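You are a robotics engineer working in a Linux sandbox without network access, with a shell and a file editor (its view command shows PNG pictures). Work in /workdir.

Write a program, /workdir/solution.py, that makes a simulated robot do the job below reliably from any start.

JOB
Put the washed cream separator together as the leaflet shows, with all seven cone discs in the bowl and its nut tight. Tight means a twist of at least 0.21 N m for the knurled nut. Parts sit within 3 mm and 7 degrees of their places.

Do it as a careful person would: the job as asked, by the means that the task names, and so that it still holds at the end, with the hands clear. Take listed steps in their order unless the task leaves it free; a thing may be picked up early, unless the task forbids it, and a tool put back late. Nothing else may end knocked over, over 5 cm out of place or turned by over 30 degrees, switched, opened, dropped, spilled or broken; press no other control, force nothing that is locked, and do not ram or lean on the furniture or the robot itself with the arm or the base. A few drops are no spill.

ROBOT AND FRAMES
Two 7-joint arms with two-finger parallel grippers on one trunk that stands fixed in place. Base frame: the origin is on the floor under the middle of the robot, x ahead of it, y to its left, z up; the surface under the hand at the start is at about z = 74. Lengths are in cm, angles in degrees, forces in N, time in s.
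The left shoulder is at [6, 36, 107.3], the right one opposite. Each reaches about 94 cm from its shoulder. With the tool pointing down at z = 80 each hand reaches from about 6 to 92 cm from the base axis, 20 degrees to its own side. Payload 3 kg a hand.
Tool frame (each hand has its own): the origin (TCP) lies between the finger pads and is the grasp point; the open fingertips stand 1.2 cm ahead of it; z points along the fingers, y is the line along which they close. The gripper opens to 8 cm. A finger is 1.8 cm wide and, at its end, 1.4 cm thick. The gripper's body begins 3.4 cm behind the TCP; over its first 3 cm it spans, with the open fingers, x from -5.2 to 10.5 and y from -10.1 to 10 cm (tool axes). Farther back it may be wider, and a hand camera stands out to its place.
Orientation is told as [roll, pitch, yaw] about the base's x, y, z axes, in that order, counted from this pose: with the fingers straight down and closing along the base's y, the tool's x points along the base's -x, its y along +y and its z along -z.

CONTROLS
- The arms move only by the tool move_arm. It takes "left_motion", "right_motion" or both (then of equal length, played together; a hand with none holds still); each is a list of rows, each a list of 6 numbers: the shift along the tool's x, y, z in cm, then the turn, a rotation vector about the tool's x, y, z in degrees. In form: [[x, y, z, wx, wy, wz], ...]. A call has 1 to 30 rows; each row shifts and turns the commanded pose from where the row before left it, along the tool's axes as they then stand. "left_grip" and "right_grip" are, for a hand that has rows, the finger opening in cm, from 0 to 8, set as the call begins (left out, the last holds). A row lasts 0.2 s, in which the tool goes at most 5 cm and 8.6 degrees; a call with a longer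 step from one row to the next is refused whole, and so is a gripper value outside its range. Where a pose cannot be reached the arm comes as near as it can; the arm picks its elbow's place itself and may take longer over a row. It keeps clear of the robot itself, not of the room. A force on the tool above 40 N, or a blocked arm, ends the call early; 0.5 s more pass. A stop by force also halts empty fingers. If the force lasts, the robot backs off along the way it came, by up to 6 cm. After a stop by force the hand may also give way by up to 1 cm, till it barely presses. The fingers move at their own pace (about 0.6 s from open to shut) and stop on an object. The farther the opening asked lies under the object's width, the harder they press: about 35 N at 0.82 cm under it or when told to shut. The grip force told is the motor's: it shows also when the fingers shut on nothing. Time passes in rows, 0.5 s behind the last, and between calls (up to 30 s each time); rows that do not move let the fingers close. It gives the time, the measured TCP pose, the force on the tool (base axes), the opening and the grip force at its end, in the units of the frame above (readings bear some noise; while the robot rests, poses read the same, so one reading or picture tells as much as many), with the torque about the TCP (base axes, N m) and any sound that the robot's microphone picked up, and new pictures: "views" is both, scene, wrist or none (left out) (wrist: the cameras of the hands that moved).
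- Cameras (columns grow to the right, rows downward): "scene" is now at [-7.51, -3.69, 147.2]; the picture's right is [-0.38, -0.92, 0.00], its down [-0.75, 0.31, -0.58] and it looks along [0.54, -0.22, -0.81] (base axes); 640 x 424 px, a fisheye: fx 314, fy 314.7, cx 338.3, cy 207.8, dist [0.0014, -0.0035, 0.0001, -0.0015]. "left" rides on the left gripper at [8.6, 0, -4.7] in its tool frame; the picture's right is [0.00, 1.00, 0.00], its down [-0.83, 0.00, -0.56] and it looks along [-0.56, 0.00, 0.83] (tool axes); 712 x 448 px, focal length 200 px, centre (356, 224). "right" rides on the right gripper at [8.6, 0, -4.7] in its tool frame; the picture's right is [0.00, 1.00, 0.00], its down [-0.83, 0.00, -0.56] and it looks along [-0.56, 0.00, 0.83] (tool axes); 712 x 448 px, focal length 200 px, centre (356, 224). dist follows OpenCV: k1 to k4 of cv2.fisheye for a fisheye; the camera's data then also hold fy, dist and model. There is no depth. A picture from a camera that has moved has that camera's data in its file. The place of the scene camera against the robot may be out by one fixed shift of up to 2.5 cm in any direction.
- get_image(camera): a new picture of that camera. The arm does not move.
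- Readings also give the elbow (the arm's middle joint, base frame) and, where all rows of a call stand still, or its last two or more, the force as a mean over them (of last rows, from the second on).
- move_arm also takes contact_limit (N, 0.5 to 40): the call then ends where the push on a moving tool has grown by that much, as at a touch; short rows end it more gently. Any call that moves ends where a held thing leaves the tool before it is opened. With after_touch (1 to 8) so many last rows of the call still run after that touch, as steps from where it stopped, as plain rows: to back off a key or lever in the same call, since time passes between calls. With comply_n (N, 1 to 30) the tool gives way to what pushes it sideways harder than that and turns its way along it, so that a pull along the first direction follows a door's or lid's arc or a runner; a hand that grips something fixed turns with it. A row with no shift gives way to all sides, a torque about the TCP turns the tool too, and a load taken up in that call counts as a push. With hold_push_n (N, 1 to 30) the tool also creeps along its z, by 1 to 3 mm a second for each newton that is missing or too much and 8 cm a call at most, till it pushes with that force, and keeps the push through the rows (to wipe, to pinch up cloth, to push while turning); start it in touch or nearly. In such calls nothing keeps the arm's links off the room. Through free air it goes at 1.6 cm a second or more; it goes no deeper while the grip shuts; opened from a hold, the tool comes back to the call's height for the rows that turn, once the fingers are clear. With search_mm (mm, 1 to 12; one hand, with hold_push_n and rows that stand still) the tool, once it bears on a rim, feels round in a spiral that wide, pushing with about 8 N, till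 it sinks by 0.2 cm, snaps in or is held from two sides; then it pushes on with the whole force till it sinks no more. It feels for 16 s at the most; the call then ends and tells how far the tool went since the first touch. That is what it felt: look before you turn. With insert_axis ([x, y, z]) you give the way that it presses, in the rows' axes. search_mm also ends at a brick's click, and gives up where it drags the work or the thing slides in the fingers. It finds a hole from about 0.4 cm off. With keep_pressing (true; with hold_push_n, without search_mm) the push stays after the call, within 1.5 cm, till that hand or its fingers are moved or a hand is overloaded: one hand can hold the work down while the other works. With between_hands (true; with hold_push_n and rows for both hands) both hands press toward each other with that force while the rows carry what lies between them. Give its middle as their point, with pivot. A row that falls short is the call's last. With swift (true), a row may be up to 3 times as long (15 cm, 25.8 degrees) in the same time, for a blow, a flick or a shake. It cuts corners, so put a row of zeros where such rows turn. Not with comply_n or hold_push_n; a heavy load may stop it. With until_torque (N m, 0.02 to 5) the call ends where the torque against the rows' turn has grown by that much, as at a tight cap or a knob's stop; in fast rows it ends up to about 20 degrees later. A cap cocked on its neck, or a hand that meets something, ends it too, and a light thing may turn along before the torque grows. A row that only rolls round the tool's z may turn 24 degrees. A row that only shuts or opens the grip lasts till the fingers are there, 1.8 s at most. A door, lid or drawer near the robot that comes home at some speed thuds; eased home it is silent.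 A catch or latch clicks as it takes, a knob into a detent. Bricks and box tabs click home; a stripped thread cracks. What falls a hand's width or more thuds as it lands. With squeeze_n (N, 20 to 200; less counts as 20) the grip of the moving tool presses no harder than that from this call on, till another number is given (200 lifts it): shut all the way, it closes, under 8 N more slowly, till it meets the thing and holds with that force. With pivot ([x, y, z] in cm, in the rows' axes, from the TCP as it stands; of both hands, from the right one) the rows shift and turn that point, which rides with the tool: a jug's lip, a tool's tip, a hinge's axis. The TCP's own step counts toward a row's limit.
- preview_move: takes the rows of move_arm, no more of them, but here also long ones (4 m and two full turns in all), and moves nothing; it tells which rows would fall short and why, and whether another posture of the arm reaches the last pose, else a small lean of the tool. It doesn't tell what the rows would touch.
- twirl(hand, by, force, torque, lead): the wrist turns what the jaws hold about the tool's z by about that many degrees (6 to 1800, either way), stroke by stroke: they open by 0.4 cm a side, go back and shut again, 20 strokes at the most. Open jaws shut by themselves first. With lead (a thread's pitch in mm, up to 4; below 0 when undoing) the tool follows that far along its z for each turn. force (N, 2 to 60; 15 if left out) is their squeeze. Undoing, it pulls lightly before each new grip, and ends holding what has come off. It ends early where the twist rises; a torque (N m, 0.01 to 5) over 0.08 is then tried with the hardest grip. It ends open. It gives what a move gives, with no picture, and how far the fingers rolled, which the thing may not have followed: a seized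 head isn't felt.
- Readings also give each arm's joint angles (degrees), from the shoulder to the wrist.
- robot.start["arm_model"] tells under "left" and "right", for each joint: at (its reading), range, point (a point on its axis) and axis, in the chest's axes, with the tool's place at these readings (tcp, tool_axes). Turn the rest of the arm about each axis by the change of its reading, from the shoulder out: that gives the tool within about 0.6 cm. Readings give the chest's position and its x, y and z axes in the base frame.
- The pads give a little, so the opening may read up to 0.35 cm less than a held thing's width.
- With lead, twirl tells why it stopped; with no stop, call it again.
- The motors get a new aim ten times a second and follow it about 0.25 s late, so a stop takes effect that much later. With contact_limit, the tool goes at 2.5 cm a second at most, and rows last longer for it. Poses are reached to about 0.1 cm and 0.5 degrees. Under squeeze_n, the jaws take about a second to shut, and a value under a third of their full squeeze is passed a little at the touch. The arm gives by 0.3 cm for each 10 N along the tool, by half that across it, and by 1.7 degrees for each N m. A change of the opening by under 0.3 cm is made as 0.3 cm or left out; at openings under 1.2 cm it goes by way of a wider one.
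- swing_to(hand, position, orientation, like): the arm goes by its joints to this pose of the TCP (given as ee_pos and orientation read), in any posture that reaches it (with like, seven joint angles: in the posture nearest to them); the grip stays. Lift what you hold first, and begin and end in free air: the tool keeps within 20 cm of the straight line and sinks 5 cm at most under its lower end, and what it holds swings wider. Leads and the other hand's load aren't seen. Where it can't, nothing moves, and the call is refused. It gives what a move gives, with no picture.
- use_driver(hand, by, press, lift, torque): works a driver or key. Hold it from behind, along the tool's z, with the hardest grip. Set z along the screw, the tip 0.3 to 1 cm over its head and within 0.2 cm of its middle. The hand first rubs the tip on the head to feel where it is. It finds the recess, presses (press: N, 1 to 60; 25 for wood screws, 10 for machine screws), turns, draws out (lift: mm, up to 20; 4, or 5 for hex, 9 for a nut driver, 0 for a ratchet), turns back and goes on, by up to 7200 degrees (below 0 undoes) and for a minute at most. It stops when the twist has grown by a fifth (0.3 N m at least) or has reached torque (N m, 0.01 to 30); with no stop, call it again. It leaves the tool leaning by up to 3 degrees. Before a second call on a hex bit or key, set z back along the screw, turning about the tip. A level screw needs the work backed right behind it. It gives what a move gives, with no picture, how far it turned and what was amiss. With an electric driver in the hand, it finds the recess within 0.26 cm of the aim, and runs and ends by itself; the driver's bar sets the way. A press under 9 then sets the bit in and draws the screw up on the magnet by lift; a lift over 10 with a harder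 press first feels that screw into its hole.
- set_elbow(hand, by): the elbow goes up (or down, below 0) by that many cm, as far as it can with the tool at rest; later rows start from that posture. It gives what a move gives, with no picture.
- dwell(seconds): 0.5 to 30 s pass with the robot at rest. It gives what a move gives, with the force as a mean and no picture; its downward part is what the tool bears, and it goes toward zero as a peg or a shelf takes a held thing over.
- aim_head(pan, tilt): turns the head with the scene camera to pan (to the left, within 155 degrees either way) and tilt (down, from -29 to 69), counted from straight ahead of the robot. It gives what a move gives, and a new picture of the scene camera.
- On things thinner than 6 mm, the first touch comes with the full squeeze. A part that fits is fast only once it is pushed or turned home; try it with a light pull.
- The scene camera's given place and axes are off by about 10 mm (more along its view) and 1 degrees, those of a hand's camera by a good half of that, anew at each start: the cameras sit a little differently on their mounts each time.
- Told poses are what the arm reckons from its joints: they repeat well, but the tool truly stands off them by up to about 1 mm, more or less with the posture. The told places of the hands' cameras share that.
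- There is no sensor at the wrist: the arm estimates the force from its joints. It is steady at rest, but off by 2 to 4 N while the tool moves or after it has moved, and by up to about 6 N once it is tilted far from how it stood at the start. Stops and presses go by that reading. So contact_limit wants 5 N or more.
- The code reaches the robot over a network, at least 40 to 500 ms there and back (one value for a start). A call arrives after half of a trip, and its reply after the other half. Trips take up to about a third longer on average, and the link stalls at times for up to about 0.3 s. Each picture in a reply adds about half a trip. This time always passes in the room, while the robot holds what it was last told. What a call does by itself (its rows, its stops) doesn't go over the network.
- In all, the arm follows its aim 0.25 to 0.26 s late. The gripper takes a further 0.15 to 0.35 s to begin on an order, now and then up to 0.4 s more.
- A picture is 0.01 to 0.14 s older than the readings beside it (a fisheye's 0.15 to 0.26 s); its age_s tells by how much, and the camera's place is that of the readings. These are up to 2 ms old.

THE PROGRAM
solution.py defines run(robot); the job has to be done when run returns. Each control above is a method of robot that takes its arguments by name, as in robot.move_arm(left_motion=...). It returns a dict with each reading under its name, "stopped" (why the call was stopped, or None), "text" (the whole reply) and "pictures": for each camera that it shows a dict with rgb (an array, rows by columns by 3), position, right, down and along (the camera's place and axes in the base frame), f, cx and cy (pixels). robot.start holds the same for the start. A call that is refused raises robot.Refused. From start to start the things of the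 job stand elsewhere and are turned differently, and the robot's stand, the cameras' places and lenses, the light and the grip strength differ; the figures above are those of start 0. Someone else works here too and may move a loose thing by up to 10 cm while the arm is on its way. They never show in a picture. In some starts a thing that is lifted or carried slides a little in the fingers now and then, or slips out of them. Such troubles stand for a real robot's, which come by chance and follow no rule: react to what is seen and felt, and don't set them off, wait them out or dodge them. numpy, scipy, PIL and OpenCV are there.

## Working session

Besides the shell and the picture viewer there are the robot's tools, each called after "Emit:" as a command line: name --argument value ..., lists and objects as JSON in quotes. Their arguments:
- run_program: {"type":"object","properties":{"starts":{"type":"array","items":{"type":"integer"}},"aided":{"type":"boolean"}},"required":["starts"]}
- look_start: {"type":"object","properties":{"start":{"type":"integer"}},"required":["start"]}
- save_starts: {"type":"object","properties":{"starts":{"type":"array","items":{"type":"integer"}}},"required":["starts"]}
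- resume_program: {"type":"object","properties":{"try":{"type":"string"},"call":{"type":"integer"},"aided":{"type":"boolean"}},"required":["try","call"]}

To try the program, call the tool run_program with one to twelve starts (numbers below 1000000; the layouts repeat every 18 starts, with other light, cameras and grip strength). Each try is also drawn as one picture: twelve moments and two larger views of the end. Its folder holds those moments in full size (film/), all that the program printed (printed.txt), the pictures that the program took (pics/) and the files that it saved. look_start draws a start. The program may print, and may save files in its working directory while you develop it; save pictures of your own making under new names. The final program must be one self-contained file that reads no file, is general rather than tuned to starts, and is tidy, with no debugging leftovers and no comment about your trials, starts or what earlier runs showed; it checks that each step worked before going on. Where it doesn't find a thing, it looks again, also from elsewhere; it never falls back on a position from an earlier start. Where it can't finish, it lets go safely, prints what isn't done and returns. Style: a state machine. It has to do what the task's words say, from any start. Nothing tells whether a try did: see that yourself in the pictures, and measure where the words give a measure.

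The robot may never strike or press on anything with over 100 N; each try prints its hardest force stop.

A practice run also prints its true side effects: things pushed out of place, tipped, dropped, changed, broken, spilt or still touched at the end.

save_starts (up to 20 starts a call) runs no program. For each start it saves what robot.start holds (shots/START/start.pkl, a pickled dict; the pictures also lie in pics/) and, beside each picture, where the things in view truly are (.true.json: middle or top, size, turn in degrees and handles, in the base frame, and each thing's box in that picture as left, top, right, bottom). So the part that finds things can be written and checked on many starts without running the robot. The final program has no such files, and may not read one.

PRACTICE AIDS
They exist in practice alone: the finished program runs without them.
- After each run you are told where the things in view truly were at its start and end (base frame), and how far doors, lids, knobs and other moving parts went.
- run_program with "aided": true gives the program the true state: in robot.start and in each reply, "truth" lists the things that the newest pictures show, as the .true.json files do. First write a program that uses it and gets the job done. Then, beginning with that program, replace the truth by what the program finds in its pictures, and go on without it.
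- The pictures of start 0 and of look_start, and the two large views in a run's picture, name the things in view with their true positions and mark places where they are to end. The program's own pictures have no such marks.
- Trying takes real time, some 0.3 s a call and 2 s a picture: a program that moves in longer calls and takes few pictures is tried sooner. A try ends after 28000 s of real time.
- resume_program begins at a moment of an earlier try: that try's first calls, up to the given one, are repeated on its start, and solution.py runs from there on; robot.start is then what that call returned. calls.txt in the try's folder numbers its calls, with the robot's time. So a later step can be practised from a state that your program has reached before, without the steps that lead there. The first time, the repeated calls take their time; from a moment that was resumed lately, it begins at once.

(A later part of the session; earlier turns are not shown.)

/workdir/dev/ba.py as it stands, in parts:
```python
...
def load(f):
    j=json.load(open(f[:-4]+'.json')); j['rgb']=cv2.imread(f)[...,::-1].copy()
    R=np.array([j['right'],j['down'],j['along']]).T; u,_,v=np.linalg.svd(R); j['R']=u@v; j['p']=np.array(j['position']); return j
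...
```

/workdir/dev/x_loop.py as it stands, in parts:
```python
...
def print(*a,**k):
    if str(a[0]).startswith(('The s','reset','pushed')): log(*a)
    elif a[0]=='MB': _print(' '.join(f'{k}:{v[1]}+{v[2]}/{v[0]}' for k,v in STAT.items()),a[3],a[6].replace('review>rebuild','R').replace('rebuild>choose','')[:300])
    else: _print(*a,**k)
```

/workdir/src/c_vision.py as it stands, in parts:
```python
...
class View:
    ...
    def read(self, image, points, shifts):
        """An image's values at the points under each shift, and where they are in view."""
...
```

```bash
cd /workdir && cat src/e_*.py
```

```text
# ---------------------------------------------------------------------------- planning

UPPER_ARM, FOREARM, HAND_LENGTH, WRIST_OFFSET = 32.66, 39.28, 20.7, 8.8
ROLL_MIDDLE = {"left": -45.0, "right": 45.0}
ROLL_RANGE = 164.0
PALM_DEPTH = 3.4
AWKWARD = 17.0
FALLEN = 60.0
PITCHES = [0] + [way * pitch for pitch in (8, 16, 23, 29, 34, 39, 45, 52, 58, 64, 70)
                 for way in (-1, 1)]
YAWS = np.arange(0, 360, 7.5)

# Balls (x, y, z, radius) that cover the hand, in the tool's frame.
FINGER_BALLS = np.vstack([lattice([-0.6, 0.6], [0.3, 1.05], [0.9], [0.33]),
                          lattice([-0.45, 0.45], [0.45, 1.2], [0.2, -0.5], [0.5]),
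                          [[0, 1.6, -1.6, 0.95], [0, 2.2, -2.6, 1.0]]])
BODY_BALLS = np.vstack([lattice([-0.9, 0.9], span(8.8, 1.76), [-4.7], [1.4]),
                        lattice([0], span(7, 3.5), [-7.5], [3.3]),
                        [[-3.8, 0, -5, 1.7], [5, 0, -7.5, 2], [8.8, 0, -6, 2.8],
                         [0, 0, -13, 5], [0, 0, -20, 5.5]]])

# How a part is held: the point between the pads (radius, height), how far ahead of the TCP
# it lies, the lowest height of the fingertips, and the openings before, during and after.
Grip = namedtuple("Grip", "style radius height depth floor before width after")
GRIPS = {
    "base": [Grip("across", 0, 7.4, 0, 0, 5, 1.56, 3.5)],
    "ring": [Grip("inside", 0, 0.25, 0.95, -1, 1.3, 2.07, 1.75),
             Grip("wall", 2.75, 0.25, 0.95, -1, 1.8, 0.32, 1.5)],
    "disc": [Grip("across", 0, 0.2, 0.5, -1, 6.5, 5.34, 6.6)],
    "neck": [Grip("across", 0, 0.2, 0.5, -1, 6.5, 5.34, 6.6)],
    "hood": [Grip("across", 0, 5.55, 0.6, 4.95, 6, 3.37, 5.5)],
    "nut": [Grip("across", 0, 0.7, 0.7, 0.2, 4.2, 2.62, 4.2)],
    "milk": [Grip("channel", 8.0, 3.0, 0, 0, 3.6, 1.8, 3.2),
             Grip("wall", 4.85, 5.2, 0.3, 4.2, 1.9, 0.32, 1.5)],
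    "cream": [Grip("channel", 7.2, 2.6, 0, 0, 3.6, 1.8, 3.2),
              Grip("wall", 4.83, 3.9, 0.4, 3.3, 1.4, 0.32, 1.3)],
    "chamber": [Grip("wall", 4.84, 2.8, 0.1, 1.6, 1.9, 0.32, 1.3)],
    "float": [Grip("across", 0, 1.0, 0.75, 0.5, 6.4, 4.87, 5.4),
              Grip("across", 0.5, 1.1, 0.85, 0.7, 6.4, 4.87, 5.4)],
    "vat": [Grip("wall", 6.75, 5.4, 0, 4.1, 2.4, 0.32, 1.8)],
    "stopper": [Grip("across", 0, 6.8, 0.2, 0, 4, 1.65, 3.2)],
    "stopped vat": [Grip("across", 0, 7.7, 0.2, 0, 4, 1.65, 3.2)],
}
RING_PINCH = Grip("across", 0, 0.35, 0.65, -1, 7.3, 5.5, 7.3)
Plan = namedtuple("Plan", "cost hand grip hold pick place goal tips", defaults=(None, None, False))
Posture = namedtuple("Posture", "stretch gap bend twist roll balls")


def shoulder(hand):
    return np.array([6, 36 * SIDE[hand], 107.3])


def attitude(yaw, tilt=(0, 0, 0)):
    """The tool's axes for a yaw and a lean (a level rotation vector)."""
    return turn(tilt) @ spin(yaw) @ FINGERS_DOWN


def posture(hand, p, R):
    """The arm for each of the tool's poses, with the elbow up.

    Gives the wrist's distance from the shoulder and the level part of it, the wrist's three
    angles, and balls that cover the wrist and the forearm.
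    """
    back = -R[:, :, 2]
    flange = p + HAND_LENGTH * back
    wrist = flange + WRIST_OFFSET * unit(shoulder(hand) - flange)
    for _ in range(4):
        home = shoulder(hand) - wrist
        stretch = length(home)
        cosine = (FOREARM ** 2 + stretch ** 2 - UPPER_ARM ** 2) / (2 * FOREARM * stretch)
        rise = np.arcsin(home[:, 2] / stretch) + np.arccos(np.clip(cosine, -1, 1)) + 0.211
        forearm = heading(bearing(home)) * np.cos(rise)[:, None] + np.sin(rise)[:, None] * UP
        hinge = unit(np.cross(back, forearm))
        inward = np.cross(hinge, back)
        wrist = flange + WRIST_OFFSET * inward
    bend = np.degrees(np.arccos((back * forearm).sum(1))) * np.sign((inward * home)[:, :2].sum(1))
    twist = np.degrees(np.arccos(np.clip((hinge * unit(np.cross(UP, home))).sum(1), -1, 1)))
    roll = np.degrees(np.arctan2((R[:, :, 0] * hinge).sum(1), (R[:, :, 0] * inward).sum(1)))
    roll = ROLL_MIDDLE[hand] + wrap(roll - ROLL_MIDDLE[hand])
    centres = np.stack([wrist, wrist + 7 * hinge, wrist - 7 * hinge, wrist + 9 * forearm,
                        wrist + 18 * forearm], 1)
    balls = np.insert(centres, 3, 5.8, axis=2)
    return Posture(stretch, length(home[:, :2]), bend, twist, roll, balls)


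def carried(balls, p, R):
    """Balls of the tool's frame in the base frame, for each of the tool's poses."""
    centres = balls[:, :3] @ np.swapaxes(R, 1, 2) + p[:, None]
    return np.insert(centres, 3, balls[:, 3], axis=2)


def finger_balls(opening):
    one = FINGER_BALLS + [0, opening / 2, 0, 0]
    return np.vstack([one, one * [1, -1, 1, 1]])


def arm_costs(hand, p, R):
    """How awkward each of the tool's poses is for the arm; infinite where it is out of reach."""
    stretch, gap, bend, twist, roll, _ = posture(hand, p, R)
    spare = ROLL_RANGE - abs(roll - ROLL_MIDDLE[hand])
    costs = (4 * ramp(stretch, 64, 71) ** 2 + 8 * ramp(stretch, 70.8, 71.6)
             + 4 * ramp(gap, 20, 17) ** 2 + 4 * ramp(bend, 35, 12) ** 2 + 8 * ramp(bend, 12, 4)
             + 6 * ramp(twist, 45, 85) ** 2 + 4 * ramp(spare, 55, 12) ** 2 + (roll / 200) ** 2)
    barred = (stretch > 71.6) | (gap < 17.3) | (bend < 4) | (twist > 85) | (spare < 12)
    return np.where(barred, np.inf, costs)


def pose_costs(hand, p, R, opening, columns, rise=0.0):
    """How awkward or tight each of the tool's poses is; infinite where it can't be taken."""
    costs = np.full(len(p), np.inf)
    ok = (R[:, 2, 2] < -0.3) & (over_table(carried(BODY_BALLS, p, R)) > 0.3)
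    if ok.any():
        costs[ok] = (arm_costs(hand, p[ok], R[ok]) + arm_costs(hand, p[ok] + rise * UP, R[ok])
                     + 4 * ramp(-SIDE[hand] * p[ok, 1], 8, 30))
    ok = np.isfinite(costs)
    if ok.any():
        body = np.hstack([carried(BODY_BALLS, p[ok], R[ok]), posture(hand, p[ok], R[ok]).balls])
        room = np.minimum(clearance(body, columns).min(1), over_table(body))
        gap = clearance(carried(finger_balls(opening), p[ok], R[ok]), columns).min(1)
        costs[ok] += np.where((room < 0.3) | (gap < 0.05), np.inf,
                              8 * ramp(room, 2, 0.3) ** 2 + 8 * ramp(gap, 0.7, 0) ** 2)
    return costs


def over_table(balls):
    """Height of the lowest of each set of balls over the table."""
    return (balls[..., 2] - balls[..., 3]).min(-1) - TABLE


def touches(balls, p, R, things):
    """For each of the tool's poses, whether the balls that it carries touch any of the things."""
    columns = [row for thing in things for row in columns_of(thing)]
    return clearance(carried(balls, p, R), columns).min(1) < 0


def hold_of(grip, pitch, flip):
    """The tool's pose in the frame of the part that it holds."""
    R = attitude(flip + (90 if grip.style == "wall" else 180)) @ turn([0, pitch, 0])
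    p = np.array([grip.radius, 0, grip.height]) - grip.depth * R[:, 2]
    return Pose(p + max(0, grip.floor - lowest_tip(Pose(p, R), 0)) * UP, R)


def fits_hand(shape, grip, hold):
    """Whether a part in a hold keeps clear of the hand, but for the pads."""
    balls = np.vstack([BODY_BALLS, finger_balls(grip.after)])
    return (shape.distance(hold(balls[:, :3])) > balls[:, 3] - 0.1).all()


def lowest_tip(tool, opening):
    return tool(lattice([-0.9, 0.9], np.array([-1, 1]) * (opening / 2 + 1.35), [1.2]))[:, 2].min()


def round_about(pose, hold, yaws):
    """The tool's poses for a hold at several yaws round a part."""
    turned = pose.R @ spin(yaws)
    return pose.p + turned @ hold.p, turned @ hold.R


def release_pose(kind, goal, hold):
    """Where a part is let go: at its goal, or above it where the palm would meet the post."""
    if kind in THREADED and goal.p[2] > TABLE + 6:
        return goal.shifted(max(0, POST_TOP + 0.3 - PALM_DEPTH - (goal @ hold).p[2]) * UP)
    return goal


def cheapest_first(plans):
    return sorted((plan for plan in plans if np.isfinite(plan.cost)), key=lambda plan: plan.cost)


class Planner:
    """The ways in which one thing of a scene can be moved."""

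    def __init__(self, scene, thing, grips=None):
        self.scene, self.thing, self.kind = scene, thing, thing.kind
        self.grips = grips or GRIPS[thing.kind]
        if thing.pose.tilt > FALLEN:
            self.grips = [grip._replace(depth=max(grip.depth, 0.65), before=grip.width + 1.15)
                          for grip in self.grips]
        elif scene.on_stack(thing.pose):
            self.grips = [grip._replace(before=min(grip.before, grip.after)) for grip in self.grips]
        self.around = scene.columns([other for other in scene.loose if other is not thing])
        self.everything = scene.columns(scene.others(thing))
        self.stack = [other for other in scene.stack if other is not thing]

    def costs(self, hand, pose, hold, yaws, opening):
        """How awkward a hold is at each of the yaws round the thing at a pose."""
        p, R = round_about(pose, hold, yaws)
        fingers = finger_balls(opening)
        if self.scene.on_stack(pose):
            barred = touches(np.vstack([BODY_BALLS, fingers]), p, R, self.stack)
            return np.where(barred, np.inf, pose_costs(hand, p, R, opening, self.around, 10))
        blocked = self.scene.ground(p) - TABLE - over_table(carried(fingers, p, R))
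        p = p + np.outer(np.maximum(blocked + 0.15, 0), UP)
        costs = pose_costs(hand, p, R, opening, self.everything, 10)
        return np.where(blocked > 0.85, np.inf, costs)

    def transfers(self, goal, pitches=PITCHES):
        """Ways to take the thing and set it down at a goal."""
        kind, start, plans = self.kind, self.thing.pose, []
        second_best = 1.5 * AWKWARD if kind in SPOUT_YAW and self.scene.on_stack(goal) else 3
        for pitch, hand, (rank, grip) in itertools.product(pitches, HANDS, enumerate(self.grips)):
            yaws = np.zeros(1) if grip.style == "channel" else YAWS
            if kind in SPOUT_YAW and grip.style == "wall":
                yaws = yaws[abs(wrap(yaws)) > 35]
            slant = abs(wrap(pitch, 180))
            price = (slant / 11) ** 2 + slant / 8 + rank * second_best
            if len(plans) > 3 and price > cheapest_first(plans)[3].cost:
                continue
            for flip in (0, 180) if grip.style == "wall" else (0,):
                hold = hold_of(grip, pitch, flip)
                picking = self.costs(hand, start, hold, yaws, grip.before)
                if np.isinf(picking).all() or not fits_hand(self.thing.shape, grip, hold):
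                    continue
                end = release_pose(kind, goal, hold)
                placing = self.costs(hand, end, hold, yaws, grip.after)
                if kind == "base" and self.scene.on_stack(goal):
                    placing = (placing + np.roll(placing, 6) + np.roll(placing, -6)) / 3
                costs = price + picking[:, None] + placing
                if kind in SPOUT_YAW:
                    costs[~np.eye(len(yaws), dtype=bool)] = np.inf
                i, j = np.unravel_index(costs.argmin(), costs.shape)
                if np.isfinite(costs[i, j]):
                    first, last = Pose(R=spin(yaws[i])) @ hold, Pose(R=spin(yaws[j])) @ hold
                    plans.append(Plan(costs[i, j], hand, grip, first, start @ first, end @ last,
                                      goal))
        return cheapest_first(plans)

    def cost_at_step(self, step, pose):
        """How awkward it will be to bring the thing from a pose to its seat at a later step."""
        future = Planner(self.scene.at_step(step, self.thing), Thing(self.kind, pose))
        return min((plan.cost for plan in future.transfers(self.scene.seat(step))), default=np.inf)

    def stands(self):
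        """Where the thing can be put by: the stopper in its holder, the others on the table."""
        return [self.scene.holder] if self.kind == "stopper" else self.free_poses(margin=1.5)

    def free_poses(self, margin):
        """Poses in which the thing would be clear of everything, the handiest first."""
        scene, radius = self.scene, self.thing.shape.radius
        spots = scene.drive.pose(lattice(np.arange(-18, 19, 2), span(50, 2), [0]))
        spots = spots[scene.on_table(spots, radius + 2.5 + margin)]
        room = clearance(np.insert(spots, 3, radius, axis=1), self.everything)
        reach = np.min([length(spots - shoulder(hand)) for hand in HANDS], 0)
        merit = (np.minimum(room, 7) - 0.12 * length(spots - self.thing.pose.p)
                 - 6 * ramp(reach, 70, 85))
        merit[room < margin] = -np.inf
        while np.isfinite(merit.max()):
            spot = spots[merit.argmax()]
            merit[length(spots - spot) < 7] = -np.inf
            for yaw in range(0, 360, 45) if self.kind in SPOUT_YAW else (0,):
                pose = Pose(spot, spin(yaw))
                footprint = balls_of(Thing(self.kind, pose)) * [1, 1, 0, 1] + [0, 0, TABLE, 0]
                if clearance(footprint, self.everything).min() > 1:
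                    yield pose

    def detours(self, step):
        """Ways to move the thing to a free spot from which it is easy to take at its step."""
        plans = []
        for pose in self.stands() if self.transfers(self.thing.pose) else ():
            ways = self.transfers(pose)[:3]
            later = self.cost_at_step(step, pose) if ways else np.inf
            plans += [plan._replace(cost=plan.cost + later) for plan in ways if later < AWKWARD]
            if len(plans) >= 12:
                break
        return cheapest_first(plans)

    def slanted_holds(self):
        """The holds on the thing, at all pitches, in which it fits the hand."""
        holds = [hold_of(self.grips[0], pitch, 0) for pitch in range(-180, 180, 4)]
        return [hold for hold in holds if fits_hand(self.thing.shape, self.grips[0], hold)]

    def slanted_picks(self):
        """Ways to take a fallen thing as it lies, without a goal yet."""
        grip, start, picks = self.grips[0], self.thing.pose, []
        for hand, hold in itertools.product(HANDS, self.slanted_holds()):
            costs = self.costs(hand, start, hold, YAWS, grip.before)
            costs += 30 * round_about(start, hold, YAWS)[1][:, 2, 1] ** 2
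            first = Pose(R=spin(YAWS[costs.argmin()])) @ hold
            picks.append(Plan(costs.min(), hand, grip, first, start @ first))
        return cheapest_first(picks)

    def shifts(self, goal):
        """Ways to take a tilted thing as it lies and shift it to a goal without turning it."""
        plans = []
        for pick in self.slanted_picks():
            cost = self.costs(pick.hand, goal, pick.hold, span(5, 5), pick.grip.after).max()
            cost += pick.cost - pick.pick.tilt / 10
            plans.append(pick._replace(cost=cost, place=goal @ pick.hold, goal=goal))
        return cheapest_first(plans)

    def leanings(self, picks, spot, tilt, later=0.0):
        """The picks, completed so that the thing leans at a spot and the pads are level.

        Later costs, if any, are given for each of the yaws towards which it may lean.
        """
        rest, plans = self.thing.shape.resting(turn([0, tilt, 0])), []
        for pick, side in itertools.product(picks, (-90, 90)):
            leaning = rest @ Pose(R=spin(side - bearing(pick.hold.R[:, 1])))
            costs = later + self.costs(pick.hand, spot, leaning @ pick.hold, YAWS, pick.grip.after)
            goal = spot @ Pose(R=spin(YAWS[costs.argmin()])) @ leaning
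            plans.append(pick._replace(cost=pick.cost + costs.min(), place=goal @ pick.hold,
                                       goal=goal))
        return cheapest_first(plans)[:2]

    def turnovers(self):
        """Ways to set a fallen thing on its edge, from where it tips back onto its foot."""
        if self.kind == "stopper":
            return
        picks = sorted(self.slanted_picks(), key=lambda pick: pick.cost - pick.hold.tilt)[:8]
        spots = list(itertools.islice(self.free_poses(margin=4), 6))
        for tilt in range(16, int(min(101, self.thing.pose.tilt - 45)), 7):
            plans = [plan for spot in spots for plan in self.leanings(picks, spot, tilt)]
            yield from (plan._replace(tips=tilt > 42) for plan in cheapest_first(plans)[:4])

    def relays(self):
        """Ways to move a fallen thing, as it lies, to where it can be taken more from its top."""
        tilt = min(FALLEN_TILTS.get(self.kind, (90, 180)),
                   key=lambda tilt: abs(tilt - self.thing.pose.tilt))
        rest, picks = self.thing.shape.resting(turn([0, tilt, 0])), self.slanted_picks()[:12]
        plans, opening = [], self.grips[0].before
        for spot in itertools.islice(self.free_poses(margin=4), 6):
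            later = np.min([self.costs(hand, spot, rest @ hold, YAWS, opening) + 180 - hold.tilt
                            for hand in HANDS for hold in self.slanted_holds()], 0)
            plans += self.leanings(picks, spot, tilt, later)
        return cheapest_first(plans)

    def set_downs(self, plan, hold):
        """Ways to put the thing, which is in the hand, down on a free spot."""
        yaws = np.zeros(1) if self.kind in SPOUT_YAW else YAWS
        for pose in self.stands():
            costs = self.costs(plan.hand, pose, hold, yaws, plan.grip.after)
            if costs.min() < AWKWARD / 2:
                place = pose @ Pose(R=spin(yaws[costs.argmin()])) @ hold
                yield plan._replace(place=place, goal=pose)

    def presses(self):
        """Hands and poses that put the shut fingertips on the thing, where it stands highest."""
        pose, shape = self.thing.pose, self.thing.shape
        if self.kind == "stopper":
            sides = [(pose(shape.height * UP), unit(shoulder(hand) - pose.p)) for hand in HANDS]
        else:
            yaws = bearing(pose.R[2]) + span(30 if pose.tilt > 4 else 150, 30)
            sides = [(pose(2.75 * heading(yaw) + 0.4 * UP), pose.R @ heading(yaw)) for yaw in yaws]
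        options, ways = lattice(range(0, 360, 15), [0, 12, 24, 36]), []
        for hand, (point, outward) in itertools.product(HANDS, sides):
            R = attitude(options[:, 0], options[:, 1:] * unit(np.cross(UP, outward)))
            p = point - 1.2 * R[:, :, 2]
            costs = pose_costs(hand, p, R, 0, self.around, 10) + (options[:, 1] / 8) ** 2
            costs[touches(BODY_BALLS, p - UP, R, self.stack)
                  | touches(finger_balls(0), p + UP, R, self.stack)] = np.inf
            ways.append((costs.min(), hand, Pose(p[costs.argmin()], R[costs.argmin()])))
        return [way[1:] for way in sorted(ways, key=lambda way: way[0]) if np.isfinite(way[0])]


def balls_of(thing):
    """Small balls round the foot and the top of a thing."""
    shape = thing.shape
    points = [shape.circle(r, z, 1.5)[:, :3] for r in (shape.radius / 2, shape.radius)
              for z in (0, shape.height)]
    if thing.kind in SPOUT_YAW:
        points.append(lattice([6, 7.5, 9, 10.4], [-0.9, 0.9], [1.3]))
    return np.insert(thing.pose(np.vstack(points)), 3, 0.1, axis=1)


def viewpoints(scene, hand, target, distances, yaws):
    """Poses, well clear of everything, from which a hand looks at a target; the easiest first."""
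    outward = unit(np.cross(target - shoulder(hand), UP))
    yaws, leans, distances = lattice(yaws, [-30, -20, -10, 0, 10, 20, 30, 42], distances).T
    R = attitude(yaws, np.outer(leans, outward))
    p = target - (R @ LENS(np.outer(distances, UP))[..., None])[..., 0]
    columns = [(*row[:6], row[6] + 2.5, -np.inf, row[8]) for row in scene.columns(scene.things)]
    costs = (pose_costs(hand, p - 2 * UP, R, 8, columns, rise=4)
             + (leans / 10) ** 2 + abs(yaws - yaws.mean()) / 60 + distances / 4)
    return [Pose(p[i], R[i]) for i in np.argsort(costs)[:4] if np.isfinite(costs[i])]
```

```bash
cd /workdir && cat dev/x_rev.py dev/x_loop.py dev/hook.py; cat dev/flo5.py | head -60; ls runs | tail -30; df -h /workdir | tail -1; free -g
```

```text
SHOW={'milk spout':'milk','cream spout':'cream','float chamber':'cham','float':'FLOAT','milk vat':'vat','vat stopper':'stop'}
def tr(J,truth=None):
    o=[]; D=J.scene.drive.pose
    for t in truth or DEV['truth']:
        if t['name'] in SHOW:
            c=np.array(t['centre'],float); s='spout' in t['name']
            if s: c-=2.5*heading(t['yaw'])
            o.append(f"{SHOW[t['name']]}[{10*(c[0]-D.p[0]):.0f},{10*(c[1]-D.p[1]):.0f},{c[2]}]"+(f"{t['yaw']:.0f}" if s else '')+(f"/{t['tilt']}" if t['tilt'] else ''))
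    return ' '.join(o).replace('-0,','0,')
def now(J,names=None):
    T=J.arms.robot.get_image(camera=J.hand)['truth']; return tr(J,[t for t in T if not names or SHOW.get(t['name']) in names] or T[:1])
_survey=Job.survey
def _x(J):
    _survey(J); J.set_aside=['hood','nut']; del J.scene.steps[1:12]
    return J.choose
Job.survey=_x
_ss=spout_shift
def spout_shift(a,b,s):
    w=_ss(a,b,s); print('WAY %.2f'%w,tr(DEV['job']) if s.kind=='cream' else '',end=' ' if s.kind=='milk' else '\n'); return w
_lg=Job.let_go
def _l(J):
    A,h=J.arms,J.hand
    if J.part.kind=='stopper' and J.scene.on_stack(J.tool):
        print('pushed',now(J,['FLOAT','cham']))
        if np.random.default_rng().random()<PROVOKE:
            T=J.tool.shifted(-.05*UP); was=now(J,['FLOAT'])
            for i in range(4):
                A.follow(h,[Pose(T.p,spin(3*np.sin(a))@T.R) for a in np.linspace(0,2*np.pi,30)]); s=now(J,['FLOAT'])
                if s!=was: break
            print('provoked',i+1,s)
    elif J.part.kind=='stopped vat' and J.scene.on_stack(J.tool): print('reset',now(J,['FLOAT']))
    _lg(J)
Job.let_go=_l
PROVOKE=.65
PROVOKE=0
RNG=np.random.default_rng(); STAT={}
def state(J):
    T=J.arms.robot.get_image(camera=J.hand)['truth']; DEV['truth']=T
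    return {SHOW[t['name']]:np.r_[t['centre'],t['yaw']*.1,t['tilt']*.1] for t in T if t['name'] in SHOW}
def trial(J):
    A=J.arms; h=J.hand; S=state(J)
    def chk(tag):
        nonlocal S
        N=state(J); ks=[k for k in ('milk','cream','cham','FLOAT') if k in S and k in N]
        d=max([length((N[k]-S[k])[:3]) for k in ks]+[abs(wrap(10*(N[k]-S[k])[3]))*.08 for k in ks if k!='FLOAT']+[0]); S={**S,**N}
        n=STAT.setdefault(tag,[0,0,0]); n[0]+=1; log('chk',tag,'#%d'%(len(REC)-1),d,A.force(h),tr(J))
        if d>.22: n[1]+=1; print('J',tag,'#%d'%(len(REC)-1),tr(J,[t for t in DEV['truth'] if SHOW.get(t['name']) in('cream','cham','FLOAT')])); return True
        n[2]+=d>.14
    def down(d,n,**k): A.send(h,[[*map(float,A.tool(h).R.T@(-d*UP)),0,0,0]]*n,**k)
    c=S['stop'][:3]; R=DEV['R']; pick=Pose(c+3.2*UP,R)
    A.go(h,pick.shifted(3*UP),step=1.5,grip=3.2); A.feel(h,pick); A.fingers(h,0,squeeze_n=200)
    def rest():
        if chk('grip'): return True
        A.rise(h,1.2)
        if chk('lift'): return True
        D=J.scene.seat(len(J.scene.steps)-1-(J.scene.kinds[-1]=='stopper')); v=S['vat'][:3]-3.1*UP
        T=A.tool(h); T=Pose(T.p+(D.p-v)*[1,1,0],spin(RNG.uniform(-10,10))@R); A.go(h,T,step=.5)
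        A.feel(h,T.shifted(-1.6*UP),6,step=.15)
        if chk('set'): return True
        A.reading=A.robot.dwell(seconds=8)
        if chk('dwell'): return True
        if RNG.random()<.5: A.bear_down(h,1,21); k='slow'
        else:
            T=A.tool(h); w=SPRING_LEAN*unit((shoulder(h)-T.p)*[1,1,0])-UP; A.follow(h,[T.shifted(d*w) for d in (.25,.5,.7,.7,.35,0)]); k='quick'
        if chk(k): return True
    j=rest(); A.fingers(h,3.2); A.rise(h,3)
    if j or chk('open'): return True
    if RNG.random()<.6:
        T=Pose(S['stop'][:3]+(3.8+1.2)*UP,R); A.go(h,T.shifted(.5*UP),grip=0); A.fingers(h,0); A.feel(h,T.shifted(-.5*UP),5,step=.15)
        T=A.tool(h); w=SPRING_LEAN*unit((shoulder(h)-T.p)*[1,1,0])-UP; A.follow(h,[T.shifted(d*w) for d in (.25,.5,.7,.7,.35,0,-.5,-1.5)]); A.rise(h,1,grip=3.2)
        if chk('tip'): return True
_fin=Job.finish
def _loop(J):
    if J.step<len(J.scene.steps): return _fin(J)
    if DEV.pop('pending',0): print('MISSED'); return J.rebuild
    DEV.setdefault('end',DEV['t']+800); J.rebuilds=0; A=J.arms; J.hand=DEV['h']
    if DEV['t']<DEV['end']:
        A.park(OTHER[J.hand]); A.travel(J.hand,Pose(J.scene.drive.pose.p+31*UP,DEV['R']))
    while DEV['t']<DEV['end']:
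        if trial(J): A.rise(J.hand,3); DEV['pending']=1; return J.review
    _fin(J)
_loop.__name__='finish'; Job.finish=_loop
_rb=Job.rebuild
def _r(J): DEV.pop('pending',0); return _rb(J)
_r.__name__='rebuild'; Job.rebuild=_r
_ps=Job.push_stopper
def _p(J): DEV['h'],DEV['R']=J.hand,attitude(yaw_of(J.tool)); return _ps(J)
Job.push_stopper=_p
_ss2=_ss
def spout_shift(a,b,s):
    w=_ss2(a,b,s); print('%.2f'%w,end=' '); log('shift',w,tr(DEV['job'])); return w
_print=print
def print(*a,**k):
    if str(a[0]).startswith(('The s','reset','pushed')): log(*a)
    elif a[0]=='MB': _print(' '.join(f'{k}:{v[1]}+{v[2]}/{v[0]}' for k,v in STAT.items()),a[3],a[6].replace('review>rebuild','R').replace('rebuild>choose','')[:300])
    else: _print(*a,**k)


# ---- development only: log and record
import pickle, time, traceback
np.set_printoptions(precision=2,suppress=True,linewidth=220)
KN={'bowl base':'base','rubber ring':'ring','cone disc':'disc','necked disc':'neck','bowl hood':'hood','milk spout':'milk','cream spout':'cream','float chamber':'chamber','float':'float','milk vat':'vat','vat stopper':'stopper','knurled nut':'nut'}
LOG=[]; REC=[]; DEV={}
def log(*a):
    LOG.append(' '.join(f'{x:.2f}' if isinstance(x,(float,np.floating)) else str(x) for x in a))
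    if DEV.get('echo'): print(LOG[-1])
def strip(r):
    r=dict(r); r['pictures']={k:{a:(cv2.imencode('.png',np.asarray(b),[cv2.IMWRITE_PNG_COMPRESSION,1])[1] if a=='rgb' and False else b) for a,b in p.items() if a!='rgb'} for k,p in (r.get('pictures') or {}).items()}; return r
class Recorder:
    def __init__(s,r): s.r=r; s.start=r.start; s.Refused=r.Refused; REC.append(('start',{},strip(r.start)))
    def __getattr__(s,name):
        def f(**k):
            try: r=getattr(s.r,name)(**k)
            except s.Refused as e: REC.append((name,k,str(e))); log('  REFUSED',name,e); raise
            REC.append((name,k,strip(r)))
            if r.get('pictures'): DEV['truth']=r.get('truth',[])
            h=k.get('hand') or ('left' if 'left_motion' in k else 'right')
            if name=='preview_move':
                if 'every row' not in r['text']: log('  preview',r['text'][:200].replace('\n',' '))
            elif name!='get_image':
                DEV['t']=r['t']; extra={a:b for a,b in r.items() if not a.startswith(('left','right','chest','head','stop')) and a not in('t','text','pictures','truth')}
                if r['stopped'] or extra: log('  #%d'%(len(REC)-1),name,np.array(r[h+'_ee_pos']),'w',r[h+'_gripper_width'],str(r['stopped']).replace('the force on the tool changed by as much as was asked','TOUCH').split('; the c')[0][-110:],extra or '')
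            return r
        return f
def _err(t):
    best=None
    for x in DEV.get('truth',[]):
        if KN.get(x['name'])==t.kind.split()[-1]:
            c=t.pose([2.5*(t.kind in SPOUT_YAW),0,t.shape.height/2]); e=c-x['centre']
            if best is None or length(e)<length(best[0]): best=(e,x['tilt'])
    return f'err {best[0]} truetilt {best[1]}' if best else ''
def _fit(name):
    f=globals()[name]
    def g(views,thing,*a,**k):
        t=f(views,thing,*a,**k)
        if DEV.get('state')!='survey':
            R=a[0].R if name=='refit_held' else np.eye(3)
            log('  #%d'%(len(REC)-1),name,t.kind,'score',t.score,'d',(t.middle-thing.middle)@R,'rot',(turn_vector(t.pose.R@thing.pose.R.T)@R).round(1),_err(t))
            if 'fit' in DEV: DEV['fit'](name,views,thing,t)
        return t
    globals()[name]=g
for _n in ('refit','refit_held','refit_seated'): _fit(_n)
_fa=fit_anyhow
def fit_anyhow(views,kind,middle,scenery):
    t=_fa(views,kind,middle,scenery); log('  #%d'%(len(REC)-1),'anyhow',kind,len(views),'at',middle,'->',t.middle,'tilt %.0f'%t.pose.tilt,'score',t.score,_err(t)); return t
_tw=Arms.try_twist
def _tw2(s,*a):
    x=_tw(s,*a); log('  twist',x,[(r[a[0]+'_wrist_torque'][2],r[a[0]+'_orientation'][2]) for n,k,r in REC[-4:]]); return x
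Arms.try_twist=_tw2
def _state(name):
    f=getattr(Job,name)
    def g(s,*a):
        DEV['state']=name; DEV['job']=s; r=f(s,*a); nxt=getattr(r,'__name__',r)
        if name=='survey' and nxt=='choose': log('survey drive',s.scene.drive.pose.p,s.scene.drive.pose.yaw,*[m.value for m in s.arms.mounts.values()])
        elif name=='choose' and nxt=='approach':
            p=s.plan; ts=lambda t:'%.0f/%.0f'%(Pose(R=t.R@FINGERS_DOWN).yaw,Pose(R=t.R@FINGERS_DOWN).tilt)
            log('STEP',s.step,s.part.kind,'try',len(s.tried),'#%d'%len(REC),'t',round(DEV['t']),'real',round(time.time()-DEV['t0']),p.hand,p.grip.style,s.part.pose.p,ts(p.pick),ts(p.place),'cost',p.cost,'' if s.scene.on_stack(p.goal) else f'ASIDE {p.goal.p}')
        elif name in('lower','set_by') and nxt=='release': log('  foot',s.foot()-s.plan.goal.p[2],'xy',((s.tool@s.hold.inverse()).p-s.goal().p)[:2])
        elif (name,nxt) not in(('approach','grasp'),('grasp','carry'),('carry','lower'),('carry','set_by'),('release','check'),('check','accept'),('check','tighten'),('tighten','accept'),('choose','review'),('review','finish'),('release','choose'),('inspect','choose')): log('  !!',name,'->',nxt,'#%d'%len(REC),'w',s.arms.opening(s.hand))
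        return r
    g.__name__=name; setattr(Job,name,g)
for _n in 'survey choose approach grasp carry set_by lower release check tighten lost find judge press recentre put_down inspect review rebuild'.split(): _state(_n)
def run(robot):
    t=DEV['t0']=time.time(); c=time.process_time()
    try: Job(Recorder(robot)).run()
    except Exception: print(traceback.format_exc()[-900:])
    finally:
        open('log.txt','w').write('\n'.join(LOG)+'\n'); pickle.dump(REC,open('rec.pkl','wb'))
        import resource; print('MB',resource.getrusage(0).ru_maxrss//1000,'real',round(time.time()-t),'cpu',round(time.process_time()-c),' '.join(l.split()[1]+'>'+l.split()[3]+l.split()[4] for l in LOG if '!!' in l and 'find -> judge' not in l)[:420])
import pickle,sys,numpy as np
N={'milk spout':'milk','cream spout':'cream','float chamber':'cham','float':'FLOAT','milk vat':'vat'}
for run in sys.argv[1:]:
    R=pickle.load(open(f'/workdir/runs/{run}/rec.pkl','rb')); last={}
    print('==',run,[' '.join(l.split()[2:3]+l.split()[5:6]) for l in open(f'/workdir/runs/{run}/log.txt') if l.startswith('STEP')][-9:])
    for i,(n,k,r) in enumerate(R):
        if isinstance(r,dict) and r.get('pictures'):
            o=[]
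            for t in r.get('truth',[]):
                if t['name'] in N and 80<t['centre'][2]<{'milk':82.9,'cream':87.3,'cham':90.5,'FLOAT':91,'vat':95}[N[t['name']]]:
                    s=f"{N[t['name']]}{t['centre'][:2]}{t['yaw']:.0f}".replace(' ','')
                    if last.get(t['name'])!=s: o.append(s); last[t['name']]=s
            if o: print(' ',i,*o)
062_start125
062_start126
062_start128
062_start131
062_start15
063_start132
063_start133
063_start134
063_start135
063_start136
063_start137
063_start138
063_start139
063_start140
063_start141
063_start142
063_start143
064_start137
065_start112
065_start113
065_start116
065_start125
065_start132
065_start135
065_start136
065_start137
065_start138
065_start140
065_start142
065_start15
/dev/vda        252G  2.5G   79G   4% /
               total        used        free      shared  buff/cache   available
Mem:               3           0           3           0           0           3
Swap:              0           0           0
```

```bash
cd /workdir && ls dev | tr '\n' ' '; python3 - <<'E'
import pickle
R=pickle.load(open('runs/065_start132/rec.pkl','rb'))
print(len(R))
for i,(n,k,r) in list(enumerate(R))[-48:]:
    if isinstance(r,dict):
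        h='left' if ('left_motion' in k or k.get('camera')=='left') else 'right'
        print(i,n,h,r.get('t'),r.get(h+'_ee_pos'),r.get(h+'_gripper_width'),r.get(h+'_ft_force'),[ (t['name'][:9],t['centre']) for t in r.get('truth',[]) if t['name'] in('milk vat','vat stopper','float')] if r.get('pictures') else '')
E
```

```text
arm_data.py ba.py cal_truth.py crop.py drops.py dump.py ed.py finds fit0.py fits flo.py flo2.py flo3.py flo4.py flo5.py grab.py grab2.py hook.py lib0.py mont.py mounts.pkl odd.py old pushes.pkl rec.py replay.py rerun.py s1.pkl scene0.pkl scene1.pkl scene10.pkl scene11.pkl scene12.pkl scene13.pkl scene14.pkl scene15.pkl scene16.pkl scene17.pkl scene2.pkl scene3.pkl scene4.pkl scene5.pkl scene6.pkl scene7.pkl scene8.pkl scene9.pkl snaps stop t1.py t2.py t3.py t4.py t_fall.py t_front.py t_front2.py t_plan.py t_reb.py t_ring.py t_scene.py t_search.py t_stop.py t_up.py tour.py tour_bowl.py tw.py unused.py use.py verify.py vis0.py x_drop.py x_fall.py x_flat.py x_float.py x_float2.py x_float3.py x_hit.py x_loop.py x_nut.py x_p0.py x_p1.py x_p2.py x_p3.py x_p4.py x_p5.py x_push.py x_rev.py x_ring.py x_stop.py 212
164 move_arm right 344.3 [64.15, 2.74, 102.76] 1.78 [-0.2, -1.5, -2.6] 
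165 get_image right None None None None [('float', [70.8, 2.9, 90.5]), ('milk vat', [70.9, 3.1, 94.4])]
166 get_image right None None None None [('float', [70.8, 2.9, 90.5]), ('milk vat', [70.9, 3.1, 94.4])]
167 preview_move right None None None None 
168 move_arm right 351.7 [67.4, 2.79, 104.96] 7.99 [-0.7, -0.1, -2.5] 
169 get_image right None None None None [('float', [70.8, 2.9, 90.5]), ('milk vat', [70.9, 3.1, 94.4])]
170 move_arm right 357.6 [32.15, -46.07, 107.79] 7.99 [-1.2, -1.0, -0.6] 
171 preview_move left None None None None 
172 move_arm left 362.3 [81.09, 35.38, 90.0] 3.96 [-1.8, -1.3, -1.4] 
173 get_image left None None None None [('float', [70.8, 2.9, 90.5]), ('milk vat', [70.9, 3.1, 94.4])]
174 move_arm left 365.7 [81.14, 35.39, 85.07] 3.96 [-1.2, -2.1, -0.9] 
175 move_arm left 368.0 [81.1, 35.36, 82.01] 3.96 [-0.1, -0.5, 0.3] 
176 move_arm left 369.4 [81.1, 35.38, 82.04] 1.68 [-0.1, 0.8, 0.5] 
177 move_arm left 375.2 [71.11, 2.95, 105.94] 1.68 [-1.7, 0.2, -0.4] 
178 get_image left None None None None [('float', [70.8, 2.9, 90.5]), ('milk vat', [70.9, 3.1, 94.4])]
179 move_arm left 376.9 [70.78, 2.99, 106.0] 1.68 [-2.2, -1.7, -0.8] 
180 move_arm left 379.6 [70.93, 3.15, 101.9] 1.68 [-1.1, -0.5, -2.3] 
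181 get_image left None None None None [('float', [70.8, 2.9, 90.5]), ('milk vat', [70.9, 3.1, 94.4])]
182 move_arm left 381.6 [70.85, 3.1, 101.02] 1.68 [0.0, 0.6, 0.0] 
183 move_arm left 384.0 [70.86, 3.1, 100.34] 1.68 [-0.2, -1.7, 1.8] 
184 get_image left None None None None [('float', [70.8, 2.9, 90.5]), ('milk vat', [70.9, 3.1, 94.4])]
185 move_arm left 386.0 [70.86, 3.1, 100.34] 1.68 [-0.3, -1.3, 5.2] 
186 move_arm left 387.2 [70.82, 3.1, 100.34] 1.68 [1.5, -2.2, 8.6] 
187 move_arm left 388.5 [70.82, 3.1, 100.33] 1.68 [0.9, -1.3, 11.9] 
188 move_arm left 389.7 [70.79, 3.11, 100.18] 1.68 [0.6, -0.5, 9.4] 
189 move_arm left 390.9 [70.81, 3.08, 99.99] 1.68 [0.3, 0.1, 8.8] 
190 move_arm left 392.2 [70.81, 3.08, 99.83] 1.68 [0.2, -1.0, 9.0] 
191 move_arm left 393.4 [70.81, 3.07, 99.8] 1.68 [-0.7, -0.3, 12.7] 
192 move_arm left 394.6 [70.79, 3.07, 99.72] 1.68 [0.0, -0.6, 13.6] 
193 move_arm left 395.9 [70.77, 3.11, 99.52] 1.68 [0.0, -1.1, 13.6] 
194 move_arm left 397.1 [70.8, 3.08, 99.32] 1.68 [-1.0, 0.4, 13.9] 
195 move_arm left 398.3 [70.81, 3.1, 99.14] 1.68 [-0.6, -1.5, 13.3] 
196 move_arm left 399.6 [70.8, 3.1, 99.13] 1.68 [-0.7, -1.2, 15.9] 
197 move_arm left 402.0 [70.85, 3.07, 99.14] 1.68 [-1.9, -1.0, 1.4] 
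198 get_image left None None None None [('float', [70.8, 2.9, 90.5]), ('milk vat', [70.9, 3.0, 94.4])]
199 get_image left None None None None [('float', [70.8, 2.9, 90.5]), ('milk vat', [70.9, 3.0, 94.4])]
200 move_arm left 404.7 [70.84, 3.12, 99.0] 3.17 [-1.0, -1.7, -0.7] 
201 move_arm left 406.4 [70.83, 3.09, 105.02] 3.17 [-0.5, -0.3, -4.0] 
202 get_image left None None None None [('float', [70.8, 2.9, 90.5]), ('milk vat', [70.9, 3.0, 94.4])]
203 get_image left None None None None [('float', [70.8, 2.9, 90.5]), ('milk vat', [70.9, 3.0, 94.4])]
204 preview_move left None None None None 
205 move_arm left 412.3 [68.89, 2.23, 105.4] 7.99 [-1.6, 0.0, 0.6] 
206 get_image left None None None None [('float', [70.8, 2.9, 90.5]), ('milk vat', [70.9, 3.0, 94.4])]
207 preview_move left None None None None 
208 move_arm left 416.2 [64.91, 3.0, 104.73] 7.99 [-1.2, -2.0, 0.1] 
209 get_image left None None None None [('float', [70.8, 2.9, 90.5]), ('milk vat', [70.9, 3.0, 94.4])]
210 move_arm left 419.0 [70.93, 2.99, 104.89] 7.99 [-1.7, -3.9, -1.8] 
211 get_image left None None None None [('float', [70.8, 2.9, 90.5]), ('milk vat', [70.9, 3.0, 94.4])]
```

```bash
cd /workdir && cat runs/065_start112/log.txt | head -40; cat dev/replay.py; cat dev/use.py | head -60
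```

```text
survey drive [ 65.99 -11.96  73.98] -0.02 [ 0.05 -0.22 -1.11  0.28 -0.65 -0.04] [ 0.08 -0.27 -0.07 -0.11 -0.16  0.31]
STEP 0 base try 1 #33 t 76 real 179 left across [89.27 16.39 74.08] -38/23 -53/23 cost 15.76 
  #36 refit base score 0.01 d [ 0.44  0.76 -0.06] rot [ 0.1 -0.3 -0. ] err [-7.02  0.33  0.02] truetilt 0
  !! approach -> find #37 w 4.99
  #54 anyhow base 3 at [96.78 16.78 78.6 ] -> [96.74 16.8  78.65] tilt 0 score 0.56 err [ 0.04 -0.    0.05] truetilt 0
  !! find -> judge #55 w 8.00
  !! judge -> choose #55 w 8.00
  !! choose -> find #55 w 8.00
  #72 anyhow base 3 at [96.77 16.79 78.61] -> [96.75 16.79 78.62] tilt 0 score 0.56 err [ 0.05 -0.01  0.02] truetilt 0
  !! find -> judge #73 w 8.00
  !! judge -> choose #73 w 8.00
# helpers to work on a recorded run
exec(open('/workdir/dev/use.py').read())
def loadrun(name):
    d=f'/workdir/runs/{name}'; R=pickle.load(open(d+'/rec.pkl','rb'))
    for h in HANDS+('scene',):
        fs=[(f,json.load(open(f[:-4]+'.json'))) for f in sorted(glob.glob(d+f'/pics/*_{h}.png'),key=lambda f:int(os.path.basename(f).split('_')[0]))]; i=0
        for n,k,r in R:
            if not isinstance(r,str) and h in r['pictures']:
                p=r['pictures'][h]
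                for j in range(i,len(fs)):
                    if 'position' not in fs[j][1] or length(np.array(fs[j][1]['position'])-p['position'])<.03: p['file']=fs[j][0]; i=j+1; break
    return R
def withrgb(r):
    r=dict(r); r['pictures']={h:dict(p,rgb=cv2.imread(p['file'])[...,::-1].copy()) for h,p in r['pictures'].items() if 'file' in p}; return r
def reading(R,i):
    while isinstance(R[i][2],str) or 'left_ee_pos' not in R[i][2]: i-=1
    return R[i][2]
def toolat(R,i,h):
    r=reading(R,i); return Pose(r[h+'_ee_pos'],Rotation.from_euler('xyz',r[h+'_orientation'],degrees=True).as_matrix()@FINGERS_DOWN)
def viewat(R,i,h,m):
    p=withrgb(R[i][2])['pictures'][h]; v=View(p,m,reading(R,i)[h+'_gripper_width']); v.raw=p['rgb']; v.i=i; v.truth=R[i][2].get('truth'); return v
def viewsof(R,h,m,a=0,b=10**6):
    return [viewat(R,i,h,m) for i in range(a,min(b,len(R))) if not isinstance(R[i][2],str) and h in R[i][2]['pictures']]
class End(Exception): pass
class Fake:
    class Refused(Exception): pass
    def __init__(s,R): s.R=R; s.i=0; s.start=withrgb(R[0][2])
    def __getattr__(s,name):
        def f(**k):
            s.i+=1
            if s.i>=len(s.R) or s.R[s.i][0]!=name: raise End((s.i,name))
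            if isinstance(s.R[s.i][2],str): raise s.Refused(s.R[s.i][2])
            return withrgb(s.R[s.i][2])
        return f
def surveyed(R):
    J=Job(Fake(R)); J.survey(); return J
def err(t,tr):
    E=[t.pose([2.5*(t.kind in SPOUT_YAW),0,t.shape.height/2])-x['centre'] for x in tr or [] if KN.get(x['name'])==t.kind]
    return min(E,key=length) if E else None
def snap(n):
    R=loadrun(n); d=pickle.load(open(f'/workdir/dev/snaps/{n}.pkl','rb')); d['R']=R; M={}
    for h in HANDS: M[h]=Offset([.8]*3+[.5]*3); M[h].value=d['mounts'][h].copy()
    d['M']=M; return d
def thing(t): return Thing(t[0],Pose(t[1],t[2]))
def sceneof(d,o=None):
    o=o or d; S=Scene(); S.drive=thing(o['drive']); S.stack=[thing(t) for t in o['stack']]; S.loose=[thing(t) for t in o['loose']]; S.boards,S.pegs,S.furniture=d['fixed']; S.holder=Pose(d['holder']); return S
def viewof(d,o): return viewat(d['R'],o['i'],o['hand'],d['M'][o['hand']])
import glob,json,pickle,sys,time,os
exec(''.join(open(f).read() for f in sorted(glob.glob('/workdir/src/[a-z]_*.py'))))
np.set_printoptions(precision=2,suppress=True,linewidth=200)
def loadpic(f):
    j=json.load(open(f[:-4]+'.json')); j['rgb']=cv2.imread(f)[...,::-1].copy(); return j
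def loadview(f,m,w=8):
    p=loadpic(f); v=View(p,m,w); v.raw=p['rgb']; v.name=f; return v
KN={'bowl base':'base','rubber ring':'ring','cone disc':'disc','necked disc':'neck','bowl hood':'hood','milk spout':'milk','cream spout':'cream','float chamber':'chamber','float':'float','milk vat':'vat','vat stopper':'stopper','knurled nut':'nut','bowl nut':'nut'}
def truth(n):
    out=[]
    for t in json.load(open(f'/workdir/shots/{n%18}/pics/000_scene.true.json'))['things']:
        p=np.r_[t['centre'][:2],t['foot_top_z'][0]]
        if 'spout' in t['name']: p-=2.5*heading(t['yaw'])
        out.append(Thing(KN[t['name']],Pose(p,spin(t['yaw'])),(.1,.1,.02,.1,.1,1)))
    return out
def overlay(v,things,centre,rad,size=360,rot=True):
    u=v.project(np.array(centre)); h=rad*v.focal/v.pose.local(np.array(centre))[2]; s=size/(2*h)
    A=np.array([[-s,0,size/2+s*u[0]],[0,-s,size/2+s*u[1]]]); raw=getattr(v,'raw',None)
    raw=(v.rgb.clip(0,255).astype(np.uint8) if raw is None else raw)
    im=cv2.warpAffine(raw,A,(size,size),flags=cv2.INTER_CUBIC)
    for t in things:
        P,_=v.edges(t.shape,t.pose); P=P[v.sees(P,[o for o in things if o is not t])]
        for q in v.project(P)@A[:,:2].T+A[:,2]:
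            if 0<=q[0]<size-1 and 0<=q[1]<size-1: im[int(q[1]):int(q[1])+2,int(q[0]):int(q[0])+2]=(0,255,0)
    return im
def full(v,things=(),s=1):
    raw=getattr(v,'raw',None); im=(v.rgb.clip(0,255).astype(np.uint8) if raw is None else raw).copy()
    im[cv2.morphologyEx(v.free,cv2.MORPH_GRADIENT,np.ones((2,2),np.uint8))>0]=(0,255,255)
    im=cv2.resize(im,None,fx=s,fy=s,interpolation=cv2.INTER_CUBIC if s>=1 else cv2.INTER_AREA)
    for t in things:
        P,_=v.edges(t.shape,t.pose); P=P[v.sees(P,[o for o in things if o is not t])]
        for q in (v.project(P)+.5)*s: im[int(q[1]),int(q[0])]=(0,255,0)
    return im[::-1,::-1].copy()
def label(im,t):
    im=np.ascontiguousarray(im); cv2.putText(im,str(t),(3,13),0,.45,(0,0,0),3); cv2.putText(im,str(t),(3,13),0,.45,(255,255,255),1); return im
def sheet(ims,c,f='/workdir/pics/m.png'):
    ims=list(ims)
    while len(ims)%c: ims.append(0*ims[0])
    cv2.imwrite(f,np.vstack([np.hstack(ims[i:i+c]) for i in range(0,len(ims),c)])[...,::-1])
def section(v,xy,rmax,z0,z1,res=.02,s=None):
    d=unit(np.r_[np.array(xy)-v.pose.p[:2],0]); s=np.array([d[1],-d[0],0]) if s is None else s
    r=np.arange(-rmax,rmax,res); z=np.arange(z1,z0,-res)
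    P=np.r_[xy,0]+r[None,:,None]*s+z[:,None,None]*UP
    im=cv2.remap(v.raw,v.project(P).astype(np.float32),None,cv2.INTER_CUBIC)
    for a in range(-int(rmax),int(rmax)+1):
        for b in range(1,int(z1-z0)+1): cv2.circle(im,(int((a+rmax)/res),int((z1-z0-b)/res)),1,(0,255,0),-1)
    return im
def M1(h):
    m=Offset([.8]*6); m.value=np.array({'right':[.564,-.345,-.823,.062,-.297,.453],'left':[-.015,-.384,.156,.411,.064,-.016]}[h]); return m
def survey(n):
    M=pickle.load(open('/workdir/dev/mounts.pkl','rb')); V=[]
    for h in HANDS:
        m=Offset([.8]*6); m.value=M[n,h]; V+=[loadview(f,m) for f in sorted(glob.glob(f'/workdir/runs/01[34]_start{n}/pics/*{h}.png'))]
    return V
def ortho(V,z=74,res=.3):
    xs=np.arange(125,15,-res); ys=np.arange(90,-95,-res); P=lattice(xs,ys,[z]); best=np.zeros(len(P)); im=np.zeros((len(P),3),np.uint8)
    for v in V:
        w=v.sees(P)/length(P-v.pose.p); k=w>best; best[k]=w[k]; im[k]=sample(v.rgb,v.project(P[k]))
    im=im.reshape(len(xs),len(ys),3)
    for x in range(20,125,20):
```

```bash
cd /workdir && python3 - <<'E'
import pickle,collections
R=pickle.load(open('runs/065_start132/rec.pkl','rb'))
c=collections.Counter(t['name'] for n,k,r in R if isinstance(r,dict) for t in r.get('truth',[]))
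print(c)
for i in (198,209,211):
    print(i,[t for t in R[i][2]['truth'] if 'stop' in t['name'] or 'vat' in t['name']])
E
tail -5 runs/065_start132/printed.txt; cat runs/065_start112/printed.txt | tail -5
```

```text
Counter({'cone disc': 1484, 'bowl base': 212, 'rubber ring': 212, 'necked disc': 212, 'milk spout': 212, 'cream spout': 212, 'float chamber': 212, 'float': 212, 'milk vat': 212, 'bowl hood': 119, 'knurled nut': 83, 'vat stopper': 10})
198 [{'name': 'milk vat', 'centre': [70.9, 3.0, 94.4], 'size': [13.8, 13.8, 6.2], 'yaw': 141.0, 'tilt': 0, 'foot_top_z': [91.3, 97.5]}]
209 [{'name': 'milk vat', 'centre': [70.9, 3.0, 94.4], 'size': [13.8, 13.8, 6.2], 'yaw': 141.0, 'tilt': 0, 'foot_top_z': [91.3, 97.5]}]
211 [{'name': 'milk vat', 'centre': [70.9, 3.0, 94.4], 'size': [13.8, 13.8, 6.2], 'yaw': 141.0, 'tilt': 0, 'foot_top_z': [91.3, 97.5]}]
    c=S['stop'][:3]; R=DEV['R']; pick=Pose(c+3.2*UP,R)
      ~^^^^^^^^
KeyError: 'stop'

 528 
Stopped: there is no way to take the bowl base. Not done: bowl base, milk spout, cream spout, float chamber, float, milk vat, stopper.
 235 approach>find#37 judge>choose#55 choose>find#55 judge>choose#73
```

```bash
cd /workdir && cp -r src dev/old/src065 && cat dev/ed.py && python3 - <<'E'
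exec(open('dev/ed.py').read())
G='g_job.py'
import os
print(os.listdir('src'))
E
```

```text
def sub(p,*pairs):
    p='/workdir/src/'+p; s=open(p).read()
    for a,b in pairs:
        assert a in s,(p,a); s=s.replace(a,b)
    open(p,'w').write(s)
def cut(p,a,b,new):
    p='/workdir/src/'+p; s=open(p).read(); i=s.index(a); j=s.index(b,i) if b else len(s); open(p,'w').write(s[:i]+new+s[j:])
['g_job.py', 'b_shapes.py', 'd_scene.py', 'e_plan.py', 'a_geometry.py', 'c_vision.py', 'f_arms.py']
```

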